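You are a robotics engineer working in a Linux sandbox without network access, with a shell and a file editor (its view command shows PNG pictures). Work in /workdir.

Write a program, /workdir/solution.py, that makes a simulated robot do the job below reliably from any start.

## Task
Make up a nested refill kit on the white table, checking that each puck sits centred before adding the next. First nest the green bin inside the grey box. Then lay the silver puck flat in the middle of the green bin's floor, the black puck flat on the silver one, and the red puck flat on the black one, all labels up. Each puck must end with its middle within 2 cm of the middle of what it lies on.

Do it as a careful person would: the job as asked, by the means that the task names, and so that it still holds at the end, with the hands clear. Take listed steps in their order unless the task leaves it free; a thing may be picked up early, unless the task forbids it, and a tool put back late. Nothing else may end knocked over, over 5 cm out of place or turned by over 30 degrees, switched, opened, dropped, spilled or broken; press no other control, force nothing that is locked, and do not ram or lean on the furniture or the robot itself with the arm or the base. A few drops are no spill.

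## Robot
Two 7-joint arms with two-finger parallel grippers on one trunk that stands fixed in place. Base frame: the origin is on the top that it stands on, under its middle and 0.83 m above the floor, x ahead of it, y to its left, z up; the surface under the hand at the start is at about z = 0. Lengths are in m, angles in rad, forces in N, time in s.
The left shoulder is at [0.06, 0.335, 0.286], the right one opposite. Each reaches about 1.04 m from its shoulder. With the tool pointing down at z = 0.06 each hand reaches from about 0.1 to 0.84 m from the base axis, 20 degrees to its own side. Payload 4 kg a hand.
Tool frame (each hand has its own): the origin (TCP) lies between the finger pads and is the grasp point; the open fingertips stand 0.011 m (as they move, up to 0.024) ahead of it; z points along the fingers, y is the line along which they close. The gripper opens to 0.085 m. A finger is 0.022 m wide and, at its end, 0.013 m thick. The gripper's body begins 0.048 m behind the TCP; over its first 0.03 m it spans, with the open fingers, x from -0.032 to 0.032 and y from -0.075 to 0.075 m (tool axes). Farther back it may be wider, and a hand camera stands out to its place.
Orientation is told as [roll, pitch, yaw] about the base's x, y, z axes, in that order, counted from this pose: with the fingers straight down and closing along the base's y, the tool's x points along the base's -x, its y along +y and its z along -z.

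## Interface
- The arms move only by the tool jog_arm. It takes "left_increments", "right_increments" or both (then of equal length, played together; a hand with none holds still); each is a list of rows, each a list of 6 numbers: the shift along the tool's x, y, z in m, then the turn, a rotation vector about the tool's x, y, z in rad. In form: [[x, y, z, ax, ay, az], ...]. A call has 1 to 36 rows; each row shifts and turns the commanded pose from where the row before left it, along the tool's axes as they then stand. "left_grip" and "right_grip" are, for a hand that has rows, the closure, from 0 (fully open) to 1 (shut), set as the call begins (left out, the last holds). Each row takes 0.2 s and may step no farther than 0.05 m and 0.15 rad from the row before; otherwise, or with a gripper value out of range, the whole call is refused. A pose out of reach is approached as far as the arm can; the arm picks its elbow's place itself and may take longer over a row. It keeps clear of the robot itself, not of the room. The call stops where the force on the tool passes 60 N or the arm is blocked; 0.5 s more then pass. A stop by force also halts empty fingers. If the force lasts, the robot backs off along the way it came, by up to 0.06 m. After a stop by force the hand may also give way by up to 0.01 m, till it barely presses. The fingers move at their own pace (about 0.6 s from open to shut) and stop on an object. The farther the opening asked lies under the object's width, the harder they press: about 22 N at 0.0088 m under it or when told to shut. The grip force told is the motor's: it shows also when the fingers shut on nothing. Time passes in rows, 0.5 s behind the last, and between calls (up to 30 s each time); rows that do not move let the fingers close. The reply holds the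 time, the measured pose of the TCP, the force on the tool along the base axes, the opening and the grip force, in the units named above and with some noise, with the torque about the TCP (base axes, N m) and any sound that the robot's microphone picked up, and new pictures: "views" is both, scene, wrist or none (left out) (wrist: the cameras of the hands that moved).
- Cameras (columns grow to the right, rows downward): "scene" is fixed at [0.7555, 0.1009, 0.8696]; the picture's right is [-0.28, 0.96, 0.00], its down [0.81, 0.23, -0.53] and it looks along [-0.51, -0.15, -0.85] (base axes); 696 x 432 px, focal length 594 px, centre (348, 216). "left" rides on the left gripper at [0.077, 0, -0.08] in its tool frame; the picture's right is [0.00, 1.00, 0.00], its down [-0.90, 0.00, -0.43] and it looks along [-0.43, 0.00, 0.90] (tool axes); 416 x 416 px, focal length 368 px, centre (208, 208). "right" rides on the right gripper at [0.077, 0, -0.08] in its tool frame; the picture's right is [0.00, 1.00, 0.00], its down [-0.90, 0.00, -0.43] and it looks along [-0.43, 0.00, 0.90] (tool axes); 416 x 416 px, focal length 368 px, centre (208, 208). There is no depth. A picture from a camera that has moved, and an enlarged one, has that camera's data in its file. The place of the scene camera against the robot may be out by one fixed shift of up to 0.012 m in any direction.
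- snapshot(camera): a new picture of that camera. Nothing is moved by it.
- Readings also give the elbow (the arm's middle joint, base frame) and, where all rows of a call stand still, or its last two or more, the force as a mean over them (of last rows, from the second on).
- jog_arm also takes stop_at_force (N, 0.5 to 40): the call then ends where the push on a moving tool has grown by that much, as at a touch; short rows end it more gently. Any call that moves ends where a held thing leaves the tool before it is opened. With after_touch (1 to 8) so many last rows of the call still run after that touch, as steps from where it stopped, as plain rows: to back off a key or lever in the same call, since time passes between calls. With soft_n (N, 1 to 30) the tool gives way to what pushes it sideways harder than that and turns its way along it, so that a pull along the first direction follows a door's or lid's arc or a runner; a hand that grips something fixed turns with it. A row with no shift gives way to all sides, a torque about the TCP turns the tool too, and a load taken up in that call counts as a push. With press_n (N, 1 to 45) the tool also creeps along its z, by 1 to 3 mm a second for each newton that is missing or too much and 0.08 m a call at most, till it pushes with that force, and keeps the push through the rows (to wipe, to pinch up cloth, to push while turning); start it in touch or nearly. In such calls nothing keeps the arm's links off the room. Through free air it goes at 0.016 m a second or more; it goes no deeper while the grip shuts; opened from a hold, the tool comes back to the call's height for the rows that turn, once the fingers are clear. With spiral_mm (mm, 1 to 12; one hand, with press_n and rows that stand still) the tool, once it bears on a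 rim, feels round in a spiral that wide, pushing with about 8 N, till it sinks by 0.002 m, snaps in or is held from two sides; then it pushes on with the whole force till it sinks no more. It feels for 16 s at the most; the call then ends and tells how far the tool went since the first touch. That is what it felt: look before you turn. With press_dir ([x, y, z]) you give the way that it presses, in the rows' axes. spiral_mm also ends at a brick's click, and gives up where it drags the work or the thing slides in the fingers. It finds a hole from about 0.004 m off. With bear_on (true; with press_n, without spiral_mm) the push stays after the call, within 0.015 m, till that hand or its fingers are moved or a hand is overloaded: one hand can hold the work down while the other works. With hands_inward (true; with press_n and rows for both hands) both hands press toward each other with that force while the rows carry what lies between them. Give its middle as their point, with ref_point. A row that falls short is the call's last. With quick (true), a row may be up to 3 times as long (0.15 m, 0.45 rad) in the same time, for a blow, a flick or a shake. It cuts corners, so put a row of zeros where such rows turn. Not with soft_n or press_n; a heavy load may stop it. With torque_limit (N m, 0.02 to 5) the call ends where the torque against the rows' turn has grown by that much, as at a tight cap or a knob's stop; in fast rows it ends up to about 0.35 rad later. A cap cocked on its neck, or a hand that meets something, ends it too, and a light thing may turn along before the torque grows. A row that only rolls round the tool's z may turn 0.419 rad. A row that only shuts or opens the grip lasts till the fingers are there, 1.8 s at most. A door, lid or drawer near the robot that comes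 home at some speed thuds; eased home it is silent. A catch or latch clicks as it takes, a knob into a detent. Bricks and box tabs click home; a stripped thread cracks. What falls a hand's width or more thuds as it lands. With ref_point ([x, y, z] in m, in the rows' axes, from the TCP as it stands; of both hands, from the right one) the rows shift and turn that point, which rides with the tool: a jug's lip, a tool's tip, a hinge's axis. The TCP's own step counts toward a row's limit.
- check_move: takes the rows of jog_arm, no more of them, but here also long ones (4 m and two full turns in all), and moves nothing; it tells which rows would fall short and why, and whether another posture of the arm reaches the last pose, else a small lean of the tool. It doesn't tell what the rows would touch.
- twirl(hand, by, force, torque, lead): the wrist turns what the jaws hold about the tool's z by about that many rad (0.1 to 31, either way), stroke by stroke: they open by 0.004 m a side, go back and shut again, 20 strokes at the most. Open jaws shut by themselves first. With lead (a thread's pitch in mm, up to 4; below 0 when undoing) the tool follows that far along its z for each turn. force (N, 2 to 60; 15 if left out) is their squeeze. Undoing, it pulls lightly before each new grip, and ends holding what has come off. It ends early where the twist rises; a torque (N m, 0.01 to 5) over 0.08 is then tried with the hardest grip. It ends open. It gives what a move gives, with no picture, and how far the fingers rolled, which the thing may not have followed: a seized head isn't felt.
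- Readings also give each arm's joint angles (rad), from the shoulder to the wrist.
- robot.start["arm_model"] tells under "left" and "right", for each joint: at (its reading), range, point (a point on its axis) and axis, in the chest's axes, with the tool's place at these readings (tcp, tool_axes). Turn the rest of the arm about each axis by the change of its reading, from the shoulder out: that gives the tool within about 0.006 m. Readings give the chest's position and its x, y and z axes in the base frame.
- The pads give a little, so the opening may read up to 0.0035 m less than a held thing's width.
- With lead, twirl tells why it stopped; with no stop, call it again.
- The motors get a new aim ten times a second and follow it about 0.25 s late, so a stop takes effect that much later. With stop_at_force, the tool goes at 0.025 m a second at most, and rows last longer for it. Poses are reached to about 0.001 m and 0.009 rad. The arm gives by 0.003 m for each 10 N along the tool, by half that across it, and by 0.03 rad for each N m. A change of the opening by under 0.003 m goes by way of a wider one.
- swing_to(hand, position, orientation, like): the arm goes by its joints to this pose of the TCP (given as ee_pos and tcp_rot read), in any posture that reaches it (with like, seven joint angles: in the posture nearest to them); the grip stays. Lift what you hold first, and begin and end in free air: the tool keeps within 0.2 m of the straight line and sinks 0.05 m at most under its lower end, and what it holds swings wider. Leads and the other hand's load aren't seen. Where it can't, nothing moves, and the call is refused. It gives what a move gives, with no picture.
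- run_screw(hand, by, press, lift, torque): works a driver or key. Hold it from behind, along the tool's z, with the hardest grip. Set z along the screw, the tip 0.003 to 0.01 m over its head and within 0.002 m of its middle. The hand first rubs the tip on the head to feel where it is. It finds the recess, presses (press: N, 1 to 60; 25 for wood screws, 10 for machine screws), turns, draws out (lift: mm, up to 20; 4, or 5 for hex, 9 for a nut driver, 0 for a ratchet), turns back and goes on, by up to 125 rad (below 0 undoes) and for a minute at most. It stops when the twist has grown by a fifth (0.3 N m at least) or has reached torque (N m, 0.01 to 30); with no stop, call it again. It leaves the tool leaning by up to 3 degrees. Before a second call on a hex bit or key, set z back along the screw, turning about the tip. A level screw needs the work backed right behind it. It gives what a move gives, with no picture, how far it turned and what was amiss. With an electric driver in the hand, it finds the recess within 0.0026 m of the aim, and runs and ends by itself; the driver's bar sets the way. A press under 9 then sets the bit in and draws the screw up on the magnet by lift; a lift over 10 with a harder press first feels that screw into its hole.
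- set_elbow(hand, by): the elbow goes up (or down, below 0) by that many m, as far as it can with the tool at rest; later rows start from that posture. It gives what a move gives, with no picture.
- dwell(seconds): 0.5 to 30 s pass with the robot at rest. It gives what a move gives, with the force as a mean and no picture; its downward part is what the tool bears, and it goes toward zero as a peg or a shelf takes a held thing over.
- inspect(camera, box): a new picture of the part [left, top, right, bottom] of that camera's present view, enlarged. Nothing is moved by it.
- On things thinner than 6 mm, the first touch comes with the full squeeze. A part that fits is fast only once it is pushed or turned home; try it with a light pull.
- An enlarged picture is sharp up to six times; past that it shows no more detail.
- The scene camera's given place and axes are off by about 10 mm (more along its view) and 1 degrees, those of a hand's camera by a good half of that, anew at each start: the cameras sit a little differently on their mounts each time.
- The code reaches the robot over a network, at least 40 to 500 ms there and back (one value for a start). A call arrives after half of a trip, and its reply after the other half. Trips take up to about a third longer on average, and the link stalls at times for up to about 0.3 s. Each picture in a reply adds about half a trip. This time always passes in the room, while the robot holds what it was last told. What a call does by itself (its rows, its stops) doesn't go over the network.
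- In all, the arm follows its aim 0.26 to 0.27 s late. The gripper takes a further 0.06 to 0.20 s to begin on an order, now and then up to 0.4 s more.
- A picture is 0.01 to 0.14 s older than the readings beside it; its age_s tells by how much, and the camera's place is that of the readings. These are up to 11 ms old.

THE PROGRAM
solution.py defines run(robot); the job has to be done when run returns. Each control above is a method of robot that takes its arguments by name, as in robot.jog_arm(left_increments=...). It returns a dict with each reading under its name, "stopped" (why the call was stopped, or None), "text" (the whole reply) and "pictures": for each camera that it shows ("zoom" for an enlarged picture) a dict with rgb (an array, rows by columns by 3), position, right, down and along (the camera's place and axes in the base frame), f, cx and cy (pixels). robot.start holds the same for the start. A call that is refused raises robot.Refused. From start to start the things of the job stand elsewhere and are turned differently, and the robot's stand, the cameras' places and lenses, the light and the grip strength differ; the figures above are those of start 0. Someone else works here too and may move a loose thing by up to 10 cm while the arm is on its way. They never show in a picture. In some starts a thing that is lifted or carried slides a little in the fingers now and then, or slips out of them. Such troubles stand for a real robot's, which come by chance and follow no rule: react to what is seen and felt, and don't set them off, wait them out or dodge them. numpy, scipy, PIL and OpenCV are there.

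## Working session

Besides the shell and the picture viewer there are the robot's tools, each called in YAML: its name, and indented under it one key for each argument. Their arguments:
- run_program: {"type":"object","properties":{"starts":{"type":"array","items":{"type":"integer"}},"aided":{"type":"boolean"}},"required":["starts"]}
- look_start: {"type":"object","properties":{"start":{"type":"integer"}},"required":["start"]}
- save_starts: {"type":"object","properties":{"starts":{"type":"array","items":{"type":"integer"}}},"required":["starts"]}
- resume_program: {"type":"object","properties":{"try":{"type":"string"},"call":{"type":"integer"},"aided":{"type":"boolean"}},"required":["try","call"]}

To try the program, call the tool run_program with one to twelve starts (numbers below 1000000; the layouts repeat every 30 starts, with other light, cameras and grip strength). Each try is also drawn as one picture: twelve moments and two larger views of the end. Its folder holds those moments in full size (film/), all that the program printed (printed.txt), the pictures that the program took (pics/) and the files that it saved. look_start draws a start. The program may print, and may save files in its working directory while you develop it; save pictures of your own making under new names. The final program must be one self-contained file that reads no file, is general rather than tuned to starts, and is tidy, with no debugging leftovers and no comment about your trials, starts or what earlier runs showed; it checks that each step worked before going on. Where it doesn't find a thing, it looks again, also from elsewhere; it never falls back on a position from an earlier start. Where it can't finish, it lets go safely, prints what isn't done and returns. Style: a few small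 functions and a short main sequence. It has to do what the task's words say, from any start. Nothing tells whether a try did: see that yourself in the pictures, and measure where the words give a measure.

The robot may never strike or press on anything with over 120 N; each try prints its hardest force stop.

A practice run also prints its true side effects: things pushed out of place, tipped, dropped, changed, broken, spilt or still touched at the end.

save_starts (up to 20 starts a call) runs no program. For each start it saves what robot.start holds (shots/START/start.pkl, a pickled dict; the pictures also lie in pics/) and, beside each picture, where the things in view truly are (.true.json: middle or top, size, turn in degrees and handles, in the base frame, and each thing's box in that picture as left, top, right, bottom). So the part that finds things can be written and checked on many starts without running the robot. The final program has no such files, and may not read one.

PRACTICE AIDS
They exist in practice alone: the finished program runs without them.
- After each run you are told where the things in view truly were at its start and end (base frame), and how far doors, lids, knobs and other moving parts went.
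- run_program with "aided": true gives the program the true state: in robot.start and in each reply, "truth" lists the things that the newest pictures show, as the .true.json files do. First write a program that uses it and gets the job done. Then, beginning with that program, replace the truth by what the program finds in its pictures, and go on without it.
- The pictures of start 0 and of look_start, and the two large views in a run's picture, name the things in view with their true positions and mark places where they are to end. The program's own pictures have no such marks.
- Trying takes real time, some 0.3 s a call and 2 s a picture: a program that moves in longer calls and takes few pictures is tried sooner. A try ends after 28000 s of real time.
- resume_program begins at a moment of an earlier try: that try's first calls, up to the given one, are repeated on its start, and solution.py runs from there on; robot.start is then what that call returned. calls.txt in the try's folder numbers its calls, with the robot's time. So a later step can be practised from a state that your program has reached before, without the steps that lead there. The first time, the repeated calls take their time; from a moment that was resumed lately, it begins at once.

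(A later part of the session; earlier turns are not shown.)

```bash
cd /workdir && wc -l src/*.py && cat src/a_base.py src/b_arm.py src/c_clear.py
```

```text
   88 src/a_base.py
  104 src/b_arm.py
  112 src/c_clear.py
  184 src/d_find.py
  201 src/d_see.py
   37 src/d_truth.py
  322 src/e_job.py
 1048 total
"""Nest the green bin in the grey box, then stack the silver, black and red pucks in the bin.

Poses are 4x4 matrices in the base frame; most functions take whole arrays of them.
"""
from collections import namedtuple
from itertools import product

import cv2
import numpy as np
from scipy import ndimage, special
from scipy.spatial import ConvexHull
from scipy.spatial.transform import Rotation

PUCKS = ("silver", "black", "red")
BASES = {"bin": "box", "silver": "bin", "black": "silver", "red": "black"}  # what goes on what, in this order
PUCK_R, PUCK_H = 0.019, 0.019
BOX_FLOOR, BIN_FLOOR, BIN_H = 0.004, 0.003, 0.072
STACK_SHIFT = 0.009  # toward the bin's low front, so that the knuckles clear its back wall
OPEN = 0.085
TURNS = np.radians(np.arange(0, 360, 12))
MAP_STEP = 0.005
HIGH = 0.40  # above everything on the table
DOWN = np.diag([-1.0, 1, -1, 1])  # the tool's axes at orientation [0, 0, 0]

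Handling = namedtuple("Handling", "hover openings held release")  # the TCP's height when passing, and grip widths
HANDLING = {"bin": Handling(0.21, (0.04,), (0.0005, 0.02), 0.024)}
HANDLING.update(dict.fromkeys(PUCKS, Handling(0.15, (0.066, 0.052), (0.015, 0.044), 0.045)))


class Trouble(Exception):
    """A step did not work out."""


# ---------------------------------------------------------------- geometry

def pose(x=0.0, y=0.0, z=0.0, yaw=0.0, pitch=0.0):
    x, y, z, yaw, pitch = np.broadcast_arrays(x, y, z, yaw, pitch)
    out = np.tile(np.eye(4), x.shape + (1, 1))
    turn = Rotation.from_euler("ZY", np.stack([yaw.ravel(), pitch.ravel()], -1))
    out[..., :3, :3] = turn.as_matrix().reshape(x.shape + (3, 3))
    out[..., :3, 3] = np.stack([x, y, z], -1)
    return out


def grid(*ranges):
    """Poses for all combinations of x, y, z, yaw and pitch."""
    return pose(*np.meshgrid(*ranges, indexing="ij")).reshape(-1, 4, 4)


def place(frames, points):
    """Points given in these frames, in the base frame."""
    return points @ np.swapaxes(frames[..., :3, :3], -1, -2) + frames[..., None, :3, 3]


def raised(frames, by):
    return pose(z=by) @ frames


def step(a, b):
    """Shift and rotation vector from pose a to pose b, in a's axes."""
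    change = np.linalg.inv(a) @ b
    return np.r_[change[:3, 3], Rotation.from_matrix(change[:3, :3]).as_rotvec()]


def gap(a, b):
    """Level distance between poses."""
    return np.linalg.norm(a[..., :2, 3] - b[..., :2, 3], axis=-1)


def unlike(a, b):
    """A distance between poses that counts their turn too."""
    return np.linalg.norm(a[..., :3, 3] - b[..., :3, 3], axis=-1) + 0.04 * np.linalg.norm(a[..., :3, :3] - b[..., :3, :3], axis=(-1, -2))


def heading(frame):
    return np.arctan2(frame[1, 0], frame[0, 0])


def line(a, b, stride=0.03, turn=0.13):
    """Poses along the straight way from a to b, without a itself."""
    whole = step(a, b)
    count = int(max(np.linalg.norm(whole[:3]) / stride, np.linalg.norm(whole[3:]) / turn)) + 1
    parts = np.arange(1, count + 1)[:, None] / count * whole
    out = np.tile(np.eye(4), (count, 1, 1))
    out[:, :3, :3], out[:, :3, 3] = Rotation.from_rotvec(parts[:, 3:]).as_matrix(), parts[:, :3]
    return a @ out


# ---------------------------------------------------------------- arms

class Arm:
    """One arm: its kinematics, its newest readings and the pose that it was last told."""

    def __init__(self, robot, name):
        model, chest = robot.start["arm_model"][name], np.array(robot.start["chest position"])
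        self.robot, self.name, self.side = robot, name, 1 if name == "left" else -1
        self.zero, self.limits = np.array(model["at"]), np.array(model["range"])
        self.points, self.axes = model["point"] + chest, np.array(model["axis"])
        self.axes /= np.linalg.norm(self.axes, axis=1, keepdims=True)
        self.twists = np.zeros((7, 4, 4))
        self.twists[:, :3, :3] = np.cross(np.eye(3), self.axes[:, None])
        self.twists[:, :3, 3] = np.cross(self.points, self.axes)
        self.tool = pose(*(model["tcp"] + chest))
        self.tool[:3, :3] = np.transpose(model["tool_axes"])
        self.base = pose(*self.points[0, :2])
        self.bearings, self.rest = ((-1.9, 1.9), 1.0) if name == "left" else ((-0.5, 1.9), -0.2)
        self.read(robot.start)
        self.aim = self.at

    def read(self, reply):
        self.at = pose(*reply[self.name + "_ee_pos"])
        self.at[:3, :3] = Rotation.from_euler("xyz", reply[self.name + "_tcp_rot"]).as_matrix() @ DOWN[:3, :3]
        self.joints = np.array(reply[self.name + "_joint angles"])
        self.width = reply[self.name + "_width"]

    def forward(self, joints):
        """Tool poses, and the point and axis of each joint, for rows of joint angles."""
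        frames, points, axes = np.tile(np.eye(4), (len(joints), 1, 1)), [], []
        for twist, point, axis, angle in zip(self.twists, self.points, self.axes, (joints - self.zero).T):
            points.append(frames[:, :3, :3] @ point + frames[:, :3, 3])
            axes.append(frames[:, :3, :3] @ axis)
            angle = angle[:, None, None]
            frames = frames @ (np.eye(4) + np.sin(angle) * twist + (1 - np.cos(angle)) * (twist @ twist))
        return frames @ self.tool, np.stack(points, 1), np.stack(axes, 1)

    def inverse(self, tools):
        """Elbow-up joint angles for tool poses, and their room to the limits (below 0: out of reach)."""
        wrist = tools[:, :3, 3] - 0.31 * tools[:, :3, 2] - self.points[0]
        joints = np.tile([0, 0.4, 0, 1.7, 0, 1.0, 0], (len(tools), 1))
        joints[:, 0] = np.arctan2(wrist[:, 1], wrist[:, 0]) * np.sign(self.axes[0, 2])
        for count in range(20):
            now, points, axes = self.forward(joints)
            turn = Rotation.from_matrix(tools[:, :3, :3] @ now[:, :3, :3].transpose(0, 2, 1)).as_rotvec()
            error = np.c_[tools[:, :3, 3] - now[:, :3, 3], turn]
            if count == 0:
                joints[:, 6] = np.sum(turn * axes[:, 6], 1)
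                continue
            rates = np.concatenate([np.cross(axes, now[:, None, :3, 3] - points), axes], 2)
            rates[:, 2] = 0
            change = (rates @ np.linalg.solve(rates.transpose(0, 2, 1) @ rates + 1e-4 * np.eye(6), error[..., None]))[..., 0]
            joints += change / np.maximum(1, np.abs(change).max(1, keepdims=True) / 0.4)
        joints = (joints + np.pi) % (2 * np.pi) - np.pi
        spare = np.array([[0.3, 0.1, 0, 0.3, 1.4, 0.1, 0.2], [0.3, 0.1, 0, 0.07, 1.4, 0.1, 0.2]])
        room = np.minimum(joints - self.limits[:, 0] - spare[0], self.limits[:, 1] - spare[1] - joints).min(1)
        return joints, np.where(np.abs(error).max(1) < 1e-3, room, -1)

    def jog(self, path, width=None, touch=None):
        """Follow a path of poses; with touch, up to a push of so many N. Tells whether that push came."""
        options = {} if width is None else {self.name + "_grip": float(1 - width / OPEN)}
        if touch:
            options["stop_at_force"] = touch
        for first in range(0, len(path), 36):
            part = np.concatenate([self.aim[None], path[first:first + 36]])
            rows = [step(a, b).tolist() for a, b in zip(part, part[1:])]
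            reply = self.robot.jog_arm(**{self.name + "_increments": rows}, **options)
            self.read(reply)
            self.aim = part[-1]
            miss = np.abs(step(self.at, self.aim))
            if reply["stopped"] or miss[:3].max() > 0.008 or miss[3:].max() > 0.04:
                self.aim = self.at
                if touch and "as much as was asked" in (reply["stopped"] or ""):
                    return True
                raise Trouble(reply["stopped"] or f"the {self.name} hand fell short")
        return False

    def move(self, goal, touch=None, stride=0.03):
        return self.jog(line(self.aim, goal, stride), touch=touch)

    def grip(self, width):
        try:
            self.jog(self.aim[None], width)
        except Trouble:  # the news of a slip can cut the first call short
            self.jog(self.aim[None], width)

    def lift_elbow(self):
        if abs(self.joints[2]) > 0.5:
            self.read(self.robot.set_elbow(hand=self.name, by=0.2))

    def swing(self, goal):
        """Go by the joints into the elbow-up posture at this pose."""
        angles = Rotation.from_matrix((goal @ DOWN)[:3, :3]).as_euler("xyz")
        try:
            reply = self.robot.swing_to(hand=self.name, position=goal[:3, 3].tolist(), orientation=angles.tolist(),
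                                        like=self.inverse(goal[None])[0][0].tolist())
        except self.robot.Refused as refusal:
            raise Trouble(str(refusal)) from refusal
        self.read(reply)
        self.aim = self.at if reply["stopped"] else goal
        if reply["stopped"]:
            raise Trouble(reply["stopped"])


# ---------------------------------------------------------------- clearance

Solid = namedtuple("Solid", "frame half radius")  # a box with these half sizes, grown round its z by the radius

WALLS = {  # middle and half sizes, in the thing's own frame
    "box": [((s * 0.0665, 0, 0.03), (0.0035, 0.1, 0.03)) for s in (-1, 1)]
    + [((0, s * 0.0965, 0.03), (0.07, 0.0035, 0.03)) for s in (-1, 1)],
    "bin": [((-0.002, s * 0.0498, 0.036), (0.058, 0.0015, 0.036)) for s in (-1, 1)]
    + [((0.054, 0, 0.036), (0.0013, 0.05, 0.035)), ((0.059, 0, 0.063), (0.0063, 0.05, 0.008)),
       ((-0.058, 0, 0.018), (0.007, 0.05, 0.018))],
    "binder": [((0, 0, 0.165), (0.155, 0.051, 0.165))],
}


def rod(a, b, radius):
    a, along = np.array(a), np.subtract(b, a)
    frame = pose(*(a + along / 2), np.arctan2(along[1], along[0]), np.arctan2(np.hypot(*along[:2]), along[2]))
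    return Solid(frame, (0, 0, np.linalg.norm(along) / 2), radius)


MAST = [rod((0, 0, 0), (0, 0, 0.09), 0.054), rod((0, 0, 0.1), (-0.2, 0, 1.0), 0.026),
        Solid(pose(-0.022, 0, 0.1), (0.094, 0.025, 0.022), 0.005)]


def solids_of(name, frame):
    if name in PUCKS:
        return [Solid(frame, (0, 0, PUCK_H / 2), PUCK_R)]
    return [Solid(frame @ pose(*middle), half, 0) for middle, half in WALLS[name]]


def tip_reach(width):
    """How far the fingertips stand ahead of the TCP at this opening."""
    return np.sqrt(0.0575 ** 2 - (width / 2 - 0.0057) ** 2) - 0.0333


def hand_balls(width):
    """Balls (x, y, z, radius in the tool frame) that cover the fingers, the hand and its cameras."""
    finger = [(0.0065, 0.004), (0.0065, 0.012), (0.0075, 0.022), (0.008, 0.032), (0.016, 0.041), (0.023, 0.042), (0.029, 0.042)]
    balls = [(x, s * (width / 2 + out), tip_reach(width) - up, 0.0065)
             for s in (-1, 1) for out, up in finger for x in ((-0.005, 0.005) if up < 0.03 else (-0.008, 0.008))]
    balls += [(0, s * y, z, r) for s in (-1, 1)
              for y, z, r in ((0.062, -0.064, 0.014), (0.06, -0.085, 0.016), (0.035, -0.07, 0.022))]
    balls += [(0, 0, z, 0.046) for z in np.linspace(-0.105, -0.31, 6)]
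    balls += [(-0.042, 0, -0.092, 0.022), (0.077, 0, -0.097, 0.022), (0.06, 0.025, -0.15, 0.03), (0.06, -0.025, -0.15, 0.03)]
    return np.array(balls)


def load_balls(name, grasp):
    """Balls that cover a thing held with this grasp (the tool's pose in the thing's frame)."""
    points, radius = (np.array(list(product(np.linspace(-0.055, 0.055, 5), np.linspace(-0.04, 0.04, 4), (0.012, 0.06)))), 0.012) \
        if name == "bin" else (np.zeros((1, 3)), PUCK_R)
    return np.c_[place(np.linalg.inv(grasp), points), np.full(len(points), radius)]


def distance(solid, points):
    """How far points lie outside the solid."""
    x, y, z = np.moveaxis(np.maximum(np.abs((points - solid.frame[:3, 3]) @ solid.frame[:3, :3]) - solid.half, 0), -1, 0)
    return np.hypot(np.maximum(np.hypot(x, y) - solid.radius, 0), z)


def clearances(arm, joints, balls, solids):
    """For each row of joint angles, the room between the arm and each solid, its own foot and the table."""
    tools, points, _ = arm.forward(joints)
    share = np.linspace(0, 1, 6)[:, None]
    links = [points[:, None, 3] + share * part * (points[:, None, end] - points[:, None, 3]) for end, part in ((5, 0.9), (1, 0.5))]
    hand = place(tools, balls[:, :3])
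    centres, radii = np.concatenate([hand, *links], 1), np.r_[balls[:, 3], np.full(12, 0.05)]
    rooms = [distance(solid, centres) - radii for solid in solids]
    rooms.append(distance(rod(arm.base[:3, 3], arm.points[1], 0.062), hand) - balls[:, 3])
    rooms.append((hand[..., 2] - balls[:, 3] - 0.005)[:, balls[:, 2] < -0.05])
    return np.stack([room.min(1) for room in rooms], 1)


def column_cost(arm, tools, width, solids, top):
    """Joint angles at these tool poses, and the cost of going straight down to each from the height top."""
    shape, tools = tools.shape[:-2], tools.reshape(-1, 4, 4)
    joints, cost, balls = np.zeros((len(tools), 7)), np.zeros(len(tools)), hand_balls(width)
    for share in (0, 1, 0.12, 0.25, 0.4, 0.6):
        alive = np.flatnonzero(np.isfinite(cost))
        if len(alive):
            angles, spare = arm.inverse(raised(tools[alive], share * np.maximum(top - tools[alive, 2, 3], 0)))
            if share == 0:
                joints[alive] = angles
            rooms = np.c_[clearances(arm, angles, balls, solids), 0.08 * spare + 0.005 * np.sign(spare)]
            good = (rooms.min(1) > 0) & (np.abs(angles - joints[alive]).max(1) < 1.5)
            cost[alive] = np.where(good, np.maximum(cost[alive], np.exp(-rooms / 0.008).sum(1)), np.inf)
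    return joints.reshape(shape + (7,)), cost.reshape(shape)


def route(arm, start, goal, balls, solids):
    """A clear path between tool poses: straight up, across by the joints, straight down. None if there is none."""
    best, best_cost, share = None, np.inf, 0.5 - 0.5 * np.cos(np.linspace(0, np.pi, 25))[:, None]
    for height in (0.15, 0.21, 0.3, HIGH, HIGH + 0.07):
        ends = np.array([raised(end, max(0, height - end[2, 3])) for end in (start, goal)])
        (first, last), spare = arm.inverse(ends)
        for lead in (1, 0.4, 2.5) if spare.min() > -0.06 else ():
            joints = first + share ** np.r_[lead, np.ones(5), lead] * (last - first)
            rooms = clearances(arm, joints, balls, solids)
            cost = np.exp(-rooms / 0.025).sum(1).max() + height + 0.1 * (lead != 1)
            if cost < best_cost and np.all(rooms > np.minimum(rooms[0] - 0.001, 0)):
                best, best_cost = np.array([start, *arm.forward(joints)[0][:-1], ends[1], goal]), cost
    return best


def paced(corners):
    """Poses along a path through these corners, as far apart as a row may step, and closer at its ends."""
    fine = np.concatenate([corners[:1], *(line(a, b, 0.003, 0.01) for a, b in zip(corners, corners[1:]))])
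    steps = np.array([step(a, b) for a, b in zip(fine, fine[1:])])
    done = np.cumsum(np.maximum(np.linalg.norm(steps[:, :3], axis=1) / 0.044, np.linalg.norm(steps[:, 3:], axis=1) / 0.132))
    marks = np.linspace(0, done[-1], int(done[-1]) + 2)
    marks = np.r_[marks[1] / 3, marks[1:-1], marks[-1] - marks[1] / 3, marks[-1]]
    return fine[1:][np.searchsorted(done, marks)]
```

```bash
cd /workdir && cat src/d_see.py
```

```text
# ---------------------------------------------------------------- shapes

def block(xs, ys, zs):
    return np.array(list(product(xs, ys, zs)))


def ring(radius, z, count=20):
    angles = 2 * np.pi * np.arange(count) / count
    return np.c_[radius * np.cos(angles), radius * np.sin(angles), np.full(count, z)]


def rounded(x, y, z):
    return np.r_[block((-x, x), (0.005 - y, y - 0.005), [z]), block((0.005 - x, x - 0.005), (-y, y), [z])]


def bin_parts():
    """The corners of the bin's body, its two side walls and its back lip."""
    side = ((-0.052, 0), (0.0554, 0), (0.0554, BIN_H), (-0.065, 0.036), (-0.051, BIN_H))
    spans = ((side[:4], (-0.051, 0.051)), (side, (0.048, 0.051)), (side, (-0.048, -0.051)))
    parts = [np.array([(x, y, z) for x, z in profile for y in ys]) for profile, ys in spans]
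    return parts + [block((0.055, 0.065), (-0.047, 0.047), (0.057, 0.0705))]


def finger_parts(width):
    """Convex parts that cover the fingers with some margin."""
    tip, half = tip_reach(width), width / 2
    sizes = ((0.0125, half - 0.0015, half + 0.009, -0.001, 0.04), (0.01, half, half + 0.016, 0.008, 0.04),
             (0.014, half, half + 0.04, 0.038, 0.06), (0.02, 0, half + 0.01, 0.055, 0.06))
    return [block((-x, x), (s * inner, s * outer), (tip - front, tip - back))
            for s in (-1, 1) for x, inner, outer, front, back in sizes]


Edges = namedtuple("Edges", "points tangents faces lengths")


def edges_of(corners, spacing=0.02):
    """Short pieces of a convex part's edges, each with the two faces that meet in it."""
    hull, pieces = ConvexHull(corners), []
    for face, corner in product(range(len(hull.simplices)), range(3)):
        faces = hull.equations[[face, hull.neighbors[face, corner]], :3]
        if face < hull.neighbors[face, corner] and faces[0] @ faces[1] < 0.999:
            a, b = hull.points[np.delete(hull.simplices[face], corner)]
            length, tangent = np.linalg.norm(b - a), np.cross(*faces)
            count = int(length / spacing) + 1
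            pieces += [(a + (b - a) * (i + 0.5) / count, tangent / np.linalg.norm(tangent), faces, length / count)
                       for i in range(count)]
    return Edges(*(np.array(column, np.float32) for column in zip(*pieces)))


def pad_edges(width):
    """The edges of the finger pads near their tips."""
    tip = tip_reach(width) - 0.0015
    pads = [block((-0.011, 0.011), (s * width / 2, s * (width / 2 + 0.0075)), (tip - 0.037, tip)) for s in (-1, 1)]
    edges = Edges(*map(np.concatenate, zip(*(edges_of(pad, 0.005) for pad in pads))))
    return Edges(*(column[edges.points[:, 2] > tip - 0.02] for column in edges))


BIN_PARTS, BINDER_PARTS = bin_parts(), [block((-0.1425, 0.1425), (-0.039, 0.039), (0, 0.318))]
PUCK_CORNERS = np.r_[ring(PUCK_R, PUCK_H / 2), ring(PUCK_R, -PUCK_H / 2)]
PUCK_EDGES, BOX_EDGES = edges_of(PUCK_CORNERS), edges_of(np.r_[rounded(0.065, 0.0955, 0), rounded(0.07, 0.1, 0.06)])
FACE = np.array([point for point in block(*[np.linspace(-0.015, 0.015, 13)] * 2, [PUCK_H / 2]) if np.hypot(*point[:2]) < 0.0165])


# ---------------------------------------------------------------- pictures

def table_points(spacing):
    return np.stack(np.meshgrid(np.arange(-0.1, 0.76, spacing), np.arange(-0.75, 1.1, spacing), 0), -1)[:, :, 0]


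class View:
    """A picture, white-balanced, and its camera."""

    def __init__(self, picture):
        rgb = cv2.GaussianBlur(picture["rgb"].astype(np.float32), (0, 0), 0.7)
        pale = rgb[rgb.min(2) > np.maximum(0.7 * rgb.max(2), 90)]
        white = np.median(pale, 0) if len(pale) > 5000 else np.ones(3, np.float32)
        self.rgb = rgb * white.mean() / white
        self.colour, self.shade = np.log(self.rgb + 25), np.log(self.rgb.mean(2) + 25)
        self.table_shade = np.percentile(self.shade, 80)
        self.frame = pose(*picture["position"])
        self.frame[:3, :3] = np.transpose([picture[axis] for axis in ("right", "down", "along")])
        self.focus, self.centre = np.float32(picture["f"]), np.float32([picture["cx"], picture["cy"]]) - 0.5
        self.hidden = np.zeros(self.shade.shape, bool)

    def pixels(self, frames, points):
        seen = place(np.float32(np.linalg.inv(self.frame) @ frames), np.float32(points))
        return self.centre + self.focus * seen[..., :2] / np.maximum(seen[..., 2:], 0.005)

    def sample(self, image, frames, points, border=cv2.BORDER_CONSTANT):
        """The image's values at these points of each frame; NaN outside of the picture."""
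        return cv2.remap(np.float32(image), self.pixels(frames, points), None, cv2.INTER_LINEAR, None, border, (np.nan,) * 4)

    def silhouettes(self, frames, parts, margin=0):
        """For each frame, a mask of the pixels that these convex parts cover."""
        for corners in zip(*(np.int32(16 * (self.pixels(frames, part) + margin)) for part in parts)):
            mask = np.zeros(np.add(self.shade.shape, 2 * margin), np.uint8)
            for part in corners:
                cv2.fillConvexPoly(mask, cv2.convexHull(part), 1, shift=4)
            yield mask

    def mask(self, frame, parts, margin=0):
        return next(self.silhouettes(frame[None], parts, margin)) > 0

    def tint(self, channel, least):
        """From 0 to 1, how clearly each pixel is red, green or blue."""
        own, rest = self.rgb[..., channel], np.delete(self.rgb, channel, 2).max(2)
        return np.clip(((own - rest) / (own + 20) - least) / 0.1, 0, 1)

    def cluttered(self):
        """The pixels that show something else than the bare table."""
        sharp = cv2.morphologyEx(self.colour, cv2.MORPH_GRADIENT, np.ones((3, 3))).max(2) > 0.15
        return sharp | (np.ptp(self.colour, axis=2) > 0.3) | (self.shade < max(self.table_shade - 0.6, 4.6))

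    def places(self, z, spacing, wanted):
        """Poses at this height over the table that show where the mask is set."""
        points = table_points(spacing)
        return pose(*points[self.sample(wanted, pose(z=z)[None], points) > 0][:, :2].T, z)


# ---------------------------------------------------------------- fitting

def slides(size):
    return grid((0, -size, size), (0, -size, size), 0, 0, 0)


def shifts(size):
    return grid(*[(0, -size, size)] * 3, 0, 0)


def level_moves(size):
    return np.concatenate([slides(size), pose(yaw=[-14 * size, 14 * size])])


def climb(score, frames, size, moves, finest=0.0003):
    """Improve each of the poses by ever smaller moves. Gives the poses, the best first, and their scores."""
    frames, values = frames.copy(), np.zeros(len(frames))
    while size > finest:
        moving = np.arange(len(frames))
        for _ in range(8):
            if len(moving):
                tried = frames[moving, None] @ moves(size)
                scores = score(tried.reshape(-1, 4, 4), size).reshape(len(moving), -1)
                frames[moving], values[moving] = tried[np.arange(len(moving)), scores.argmax(1)], scores.max(1)
                moving = moving[scores.argmax(1) > 0]
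        size /= 2
    return frames[np.argsort(-values)], -np.sort(-values)


def in_parts(function, frames):
    """The function's values for any number of poses."""
    return np.concatenate([np.zeros(0), *(function(frames[first:first + 1000]) for first in range(0, len(frames), 1000))])


def peaks(function, frames, count, apart):
    """The poses with the highest values above 0 that do not lie close together."""
    chosen, values = [], np.nan_to_num(in_parts(function, frames))
    while len(chosen) < count and values.max(initial=0) > 0:
        chosen.append(frames[values.argmax()])
        values = np.where(unlike(frames, chosen[-1]) < apart, 0, values)
    return np.reshape(chosen, (-1, 4, 4))


def darker(inner, outer):
    return 1.3 * np.tanh(np.maximum(outer - inner, 0) / 0.3) - 0.3


def different(inner, outer):
    return 1.5 * np.tanh(np.abs(outer - inner).max(-1) / 0.1) - 0.5


def match(view, image, edges, rule, frames, reach):
    """For each pose of a part: the length of its outline that the image bears out, that is in view, and in all."""
    rays = edges.points - np.float32(np.linalg.inv(frames) @ view.frame[:, 3])[:, None, :3]
    front = [np.sum(rays * edges.faces[:, face], -1) < 0 for face in (0, 1)]
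    side = np.float32(front[1]) - front[0]
    if rule is different:  # sharp edges count also where they are not part of the outline
        side += front[0] & front[1] & (np.sum(edges.faces[:, 0] * edges.faces[:, 1], 1) < 0.5)
    across = np.cross(edges.tangents, rays)
    span, depth = np.linalg.norm(across, axis=-1), np.linalg.norm(rays, axis=-1)
    outward = across * (side * np.maximum(reach, 1.2 * depth / view.focus) / (span + 1e-9))[..., None]
    agreement = rule(view.sample(image, frames, edges.points - outward), view.sample(image, frames, edges.points + outward))
    lengths = np.abs(side) * edges.lengths * span / depth
    return np.nansum(lengths * agreement, 1), np.sum(lengths * np.isfinite(agreement), 1), lengths.sum(1)


def edge_share(view, edges, frames, reach):
    """The share of a part's edges that show as a change of colour."""
    found, _, whole = match(view, view.colour, edges, different, frames, reach)
    return found / whole


def camera_shift(sightings):
    """How far a hand's camera sits off its told place, along the tool's axes, by where its pictures show the pads."""
    def score(frames, reach=0.0015):
        return np.mean([edge_share(view, pads, tool @ frames, reach) for view, tool, pads in sightings], 0)

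    seeds = peaks(score, grid(*[np.linspace(-0.021, 0.021, 15)] * 3, 0, 0), 20, 0.001)
    frames, values = climb(score, seeds, 0.0016, shifts)
    return -frames[0, :3, 3] if values.max(initial=0) > 0.6 else np.zeros(3)
```

```bash
cd /workdir && cat src/d_find.py
```

```text
# ---------------------------------------------------------------- finding things

Sighting = namedtuple("Sighting", "frame merit")  # from a merit of 1 on it is believed without knowing where the thing was


def strayed(frames, known):
    """A slight preference for the known pose, to settle what a part view leaves open."""
    return 0 if known is None else np.minimum(unlike(frames, known), 0.05)


def fit_silhouette(view, parts, colour, hidden, z, known):
    """The pose in which the parts cover most of this colour and little else, how well they do, and their share in view."""
    colour = colour * ~hidden
    weights, mass = np.float32(2 * colour - ~hidden), cv2.blur(colour, (41, 41))
    spots = view.places(z + parts[0][:, 2].max() / 2, 0.01, mass > 0.2)
    spots = peaks(lambda frames: view.sample(mass, frames, np.zeros((1, 3)))[:, 0], spots, 2, 0.12)
    if not len(spots):
        return None, 0, 0
    seeds = np.concatenate([grid(*spot[:2, 3], z, np.radians(np.arange(0, 360, 30)), 0) for spot in spots])
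    if known is not None:
        seeds = np.concatenate([seeds, [pose(*known[:2, 3], z, heading(known))]])

    def score(frames, _):
        sums = [cv2.mean(weights, mask)[0] * cv2.countNonZero(mask) for mask in view.silhouettes(frames, parts)]
        return np.array(sums) / colour.sum() - 0.2 * strayed(frames, known)

    best = climb(score, climb(score, seeds, 0.016, level_moves, 0.005)[0][:4], 0.004, level_moves)[0][0]
    mask, (blobs, _) = view.mask(best, parts) & ~hidden, ndimage.label(ndimage.binary_fill_holes(colour > 0.5) & ~hidden)
    blob = np.isin(blobs, blobs[mask]) & (blobs > 0)
    return best, np.sum(mask & blob) / (np.sum(mask | blob) + 1), mask.sum() / (view.mask(best, parts, 400).sum() + 1)


def inside(frame, box, margin=0.0):
    return np.all(np.abs((np.linalg.inv(box) @ frame)[..., :2, 3]) < np.add((0.07, 0.1), margin), -1)


def find_bin(view, things):
    green, hidden, known, box = view.tint(1, 0.08), view.hidden, things.get("bin"), things.get("box", pose(9))
    nested = known is not None and inside(known, box)
    if nested:
        eye = (np.linalg.inv(box) @ view.frame)[:2, 3]
        near_walls = [middle + block(*[(-1, 1)] * 3) * half for middle, half in WALLS["box"] if (eye - middle[:2]) @ middle[:2] > 0]
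        hidden = hidden | (view.mask(box, near_walls) & (green < 0.5)) if near_walls else hidden
    frame, purity, share = fit_silhouette(view, BIN_PARTS, green, hidden, BOX_FLOOR * nested, known)
    if frame is not None:
        frame[2, 3] = BOX_FLOOR * inside(frame, box)
    return Sighting(frame, 20 * (purity - 0.8) * share)


def find_binder(view, things):
    blue = cv2.morphologyEx(np.uint8((view.tint(2, 0.02) > 0.5) & ~view.hidden), cv2.MORPH_OPEN, np.ones((5, 5)))
    blobs, hull = ndimage.label(cv2.dilate(blue, np.ones((31, 31))))[0] * blue, np.zeros(blue.shape, np.float32)
    if blobs.any():
        largest = np.uint8(blobs == np.bincount(blobs[blobs > 0]).argmax())
        cv2.fillConvexPoly(hull, cv2.convexHull(cv2.findNonZero(largest)), 1)
    frame, purity, share = fit_silhouette(view, BINDER_PARTS, hull, view.hidden, 0, None)
    return Sighting(frame, 400 * (purity - 0.85) * share)


def find_box(view, things):
    covered = cv2.dilate(np.uint8(view.hidden | (view.tint(1, 0.08) + view.tint(2, 0.1) > 0.5)), np.ones((5, 5)))
    image, known = np.where(covered, np.nan, np.minimum(view.shade, view.table_shade - 0.1)), things.get("box")
    spots = raised(view.places(0.03, 0.015, ~view.hidden), -0.03)
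    if known is not None:
        spots = np.concatenate([spots, known @ grid(*[np.linspace(-0.105, 0.105, 15)] * 2, 0, 0, 0)])

    def score(frames, reach=0.01):
        return match(view, image, BOX_EDGES, darker, frames, max(reach, 0.002))[0] - strayed(frames, known) + 1

    seeds = (spots[:, None] @ pose(yaw=np.radians(np.arange(-90, 90, 15)))).reshape(-1, 4, 4)
    frames, _ = climb(score, peaks(score, seeds, 30, 0.001), 0.008, level_moves)
    if not len(frames):
        return Sighting(None, 0)
    (found,), (visible,), _ = match(view, image, BOX_EDGES, darker, frames[:1], 0.01)
    return Sighting(frames[0], (found - 0.5 * visible) / 0.07)


def flattened(patches):
    """Samples of a puck's face, relative to their mean and without their slope."""
    plane = np.float32(np.linalg.qr(FACE)[0])
    return (patches - patches @ plane @ plane.T) / (patches.mean(-1, keepdims=True) + 10)


def label_patterns():
    """The labelled face (paper with a code square over a line of text), turned all ways, on dark to bright bodies."""
    x, y, _ = np.moveaxis(place(pose(yaw=TURNS), FACE), -1, 0)

    def patch(middle, wide, high):
        return special.ndtr((wide - np.abs(x)) / 0.0014) * special.ndtr((high - np.abs(y - middle)) / 0.0014)

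    paper, ink = patch(0, 0.0092, 0.0123), 0.38 * patch(0.0037, 0.0046, 0.0047) + 0.3 * patch(-0.0077, 0.0072, 0.0025)
    looks = [(1, body) for body in (0.1, 0.3, 0.5, 0.7, 0.85, 1, 1.2)] + [(0.55, body) for body in (0.9, 1, 1.1)]
    return np.float32(flattened(200 * np.concatenate([paper - dark * ink + body * (1 - paper) for dark, body in looks])))


LABELS = label_patterns()


def label_likeness(patches):
    flat = flattened(patches)
    likeness = 2 * flat @ LABELS.T / (np.sum(flat ** 2, 1)[:, None] + np.sum(LABELS ** 2, 1))
    return likeness.max(1) * np.minimum(patches.max(1) / 150, 1)


def puck_places(view, things, height, spacing, wanted):
    """Where the middle of a puck may be: so high over the table, or in the bin on up to two other pucks."""
    table, span = view.places(height, spacing, wanted), np.arange(-0.04, 0.041, spacing)
    if "box" in things:
        table[:, 2, 3] += BOX_FLOOR * inside(table, things["box"])
    if "bin" not in things:
        return [table]
    return [table[gap(table, things["bin"]) > 0.055]] + [
        things["bin"] @ grid(span, span, BIN_FLOOR + height + level * PUCK_H, 0, 0) for level in range(3)]


def labelled_pucks(view, things):
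    """Sightings of pucks that lie label up, each with its colour."""
    scale = view.focus / max(view.frame[2, 3] - 0.02, 0.1)
    image = cv2.GaussianBlur(view.rgb.min(2), (0, 0), np.sqrt(max((0.0014 * scale) ** 2 - 1, 0.01)))
    busy = (cv2.morphologyEx(image, cv2.MORPH_GRADIENT, np.ones((int(0.016 * scale),) * 2)) > 12) & ~view.hidden

    def label(frames):
        return label_likeness(view.sample(image, frames, FACE, cv2.BORDER_REPLICATE))

    def score(frames, reach):
        return label(frames) + 0.4 * edge_share(view, PUCK_EDGES, frames, max(reach, 0.0007))

    seeds = [peaks(label, places, count, 0.012) for places, count in zip(puck_places(view, things, PUCK_H / 2, 0.0025, busy), (20, 3, 3, 3))]
    seeds += [things[name][None] for name in PUCKS if name in things and things[name][2, 2] > 0.9]
    for frame, value in zip(*climb(score, np.concatenate(seeds), 0.0012, slides, 0.0002)):
        body = np.median(view.sample(view.rgb, frame[None], ring(0.016, PUCK_H / 2), cv2.BORDER_REPLICATE)[0], 0)
        paper = view.sample(image, frame[None], FACE, cv2.BORDER_REPLICATE).max()
        yield colour_name(body, paper), Sighting(frame, (value - 0.75) / 0.3)


def colour_name(body, white):
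    red, green, blue = body
    return "red" if red > 1.25 * max(green, blue) + 8 else "black" if body.mean() < 0.45 * white else "silver"


def find_pucks(view, things):
    """The best sighting of each puck; no two of them at the same place of the picture."""
    found, taken = {}, np.zeros_like(view.hidden)
    for name, sighting in labelled_pucks(view, things):
        mask = view.mask(sighting.frame, [ring(PUCK_R, PUCK_H / 2)])
        if name not in found and np.sum(mask & ~taken) > 0.6 * mask.sum():
            found[name], taken = sighting, taken | mask
    return found


FINDERS = {"box": find_box, "bin": find_bin, "binder": find_binder}


class Eyes:
    """The cameras, and a map of where the table is not bare."""

    def __init__(self, robot):
        self.robot, self.clutter = robot, np.ones(table_points(MAP_STEP).shape[:2])
        self.pad_views, self.shifts = {"left": [], "right": []}, {}

    def scene_view(self):
        return View(self.robot.snapshot(camera="scene")["pictures"]["scene"])

    def hand_view(self, arm, load):
        picture = self.robot.snapshot(camera=arm.name)["pictures"][arm.name]
        if len(self.pad_views[arm.name]) < 4 and not load:
            self.pad_views[arm.name].append((View(picture), arm.at, pad_edges(arm.width)))
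            self.shifts[arm.name] = camera_shift(self.pad_views[arm.name])
        view = View(picture)
        view.frame[:3, 3] += arm.at[:3, :3] @ self.shifts[arm.name]
        view.hidden = view.mask(arm.at, finger_parts(arm.width))
        if load:
            view.hidden |= view.mask(arm.at @ np.linalg.inv(load.grasp), BIN_PARTS if load.name == "bin" else [1.15 * PUCK_CORNERS])
        elif arm.at[2, 3] > 0.14:
            seen = view.sample(np.where(view.hidden, np.nan, view.cluttered()), pose(z=0.01)[None], table_points(MAP_STEP))
            self.clutter = np.where(np.isnan(seen), self.clutter, seen)
        return view

    def clutter_near(self, points, reach):
        """From 0 to 1, how much of the table around these points is not bare."""
        cells = np.moveaxis((points - table_points(MAP_STEP)[0, 0])[..., 1::-1] / MAP_STEP, -1, 0)
        return ndimage.map_coordinates(ndimage.gaussian_filter(self.clutter, reach / MAP_STEP), cells, order=1, cval=1)
```

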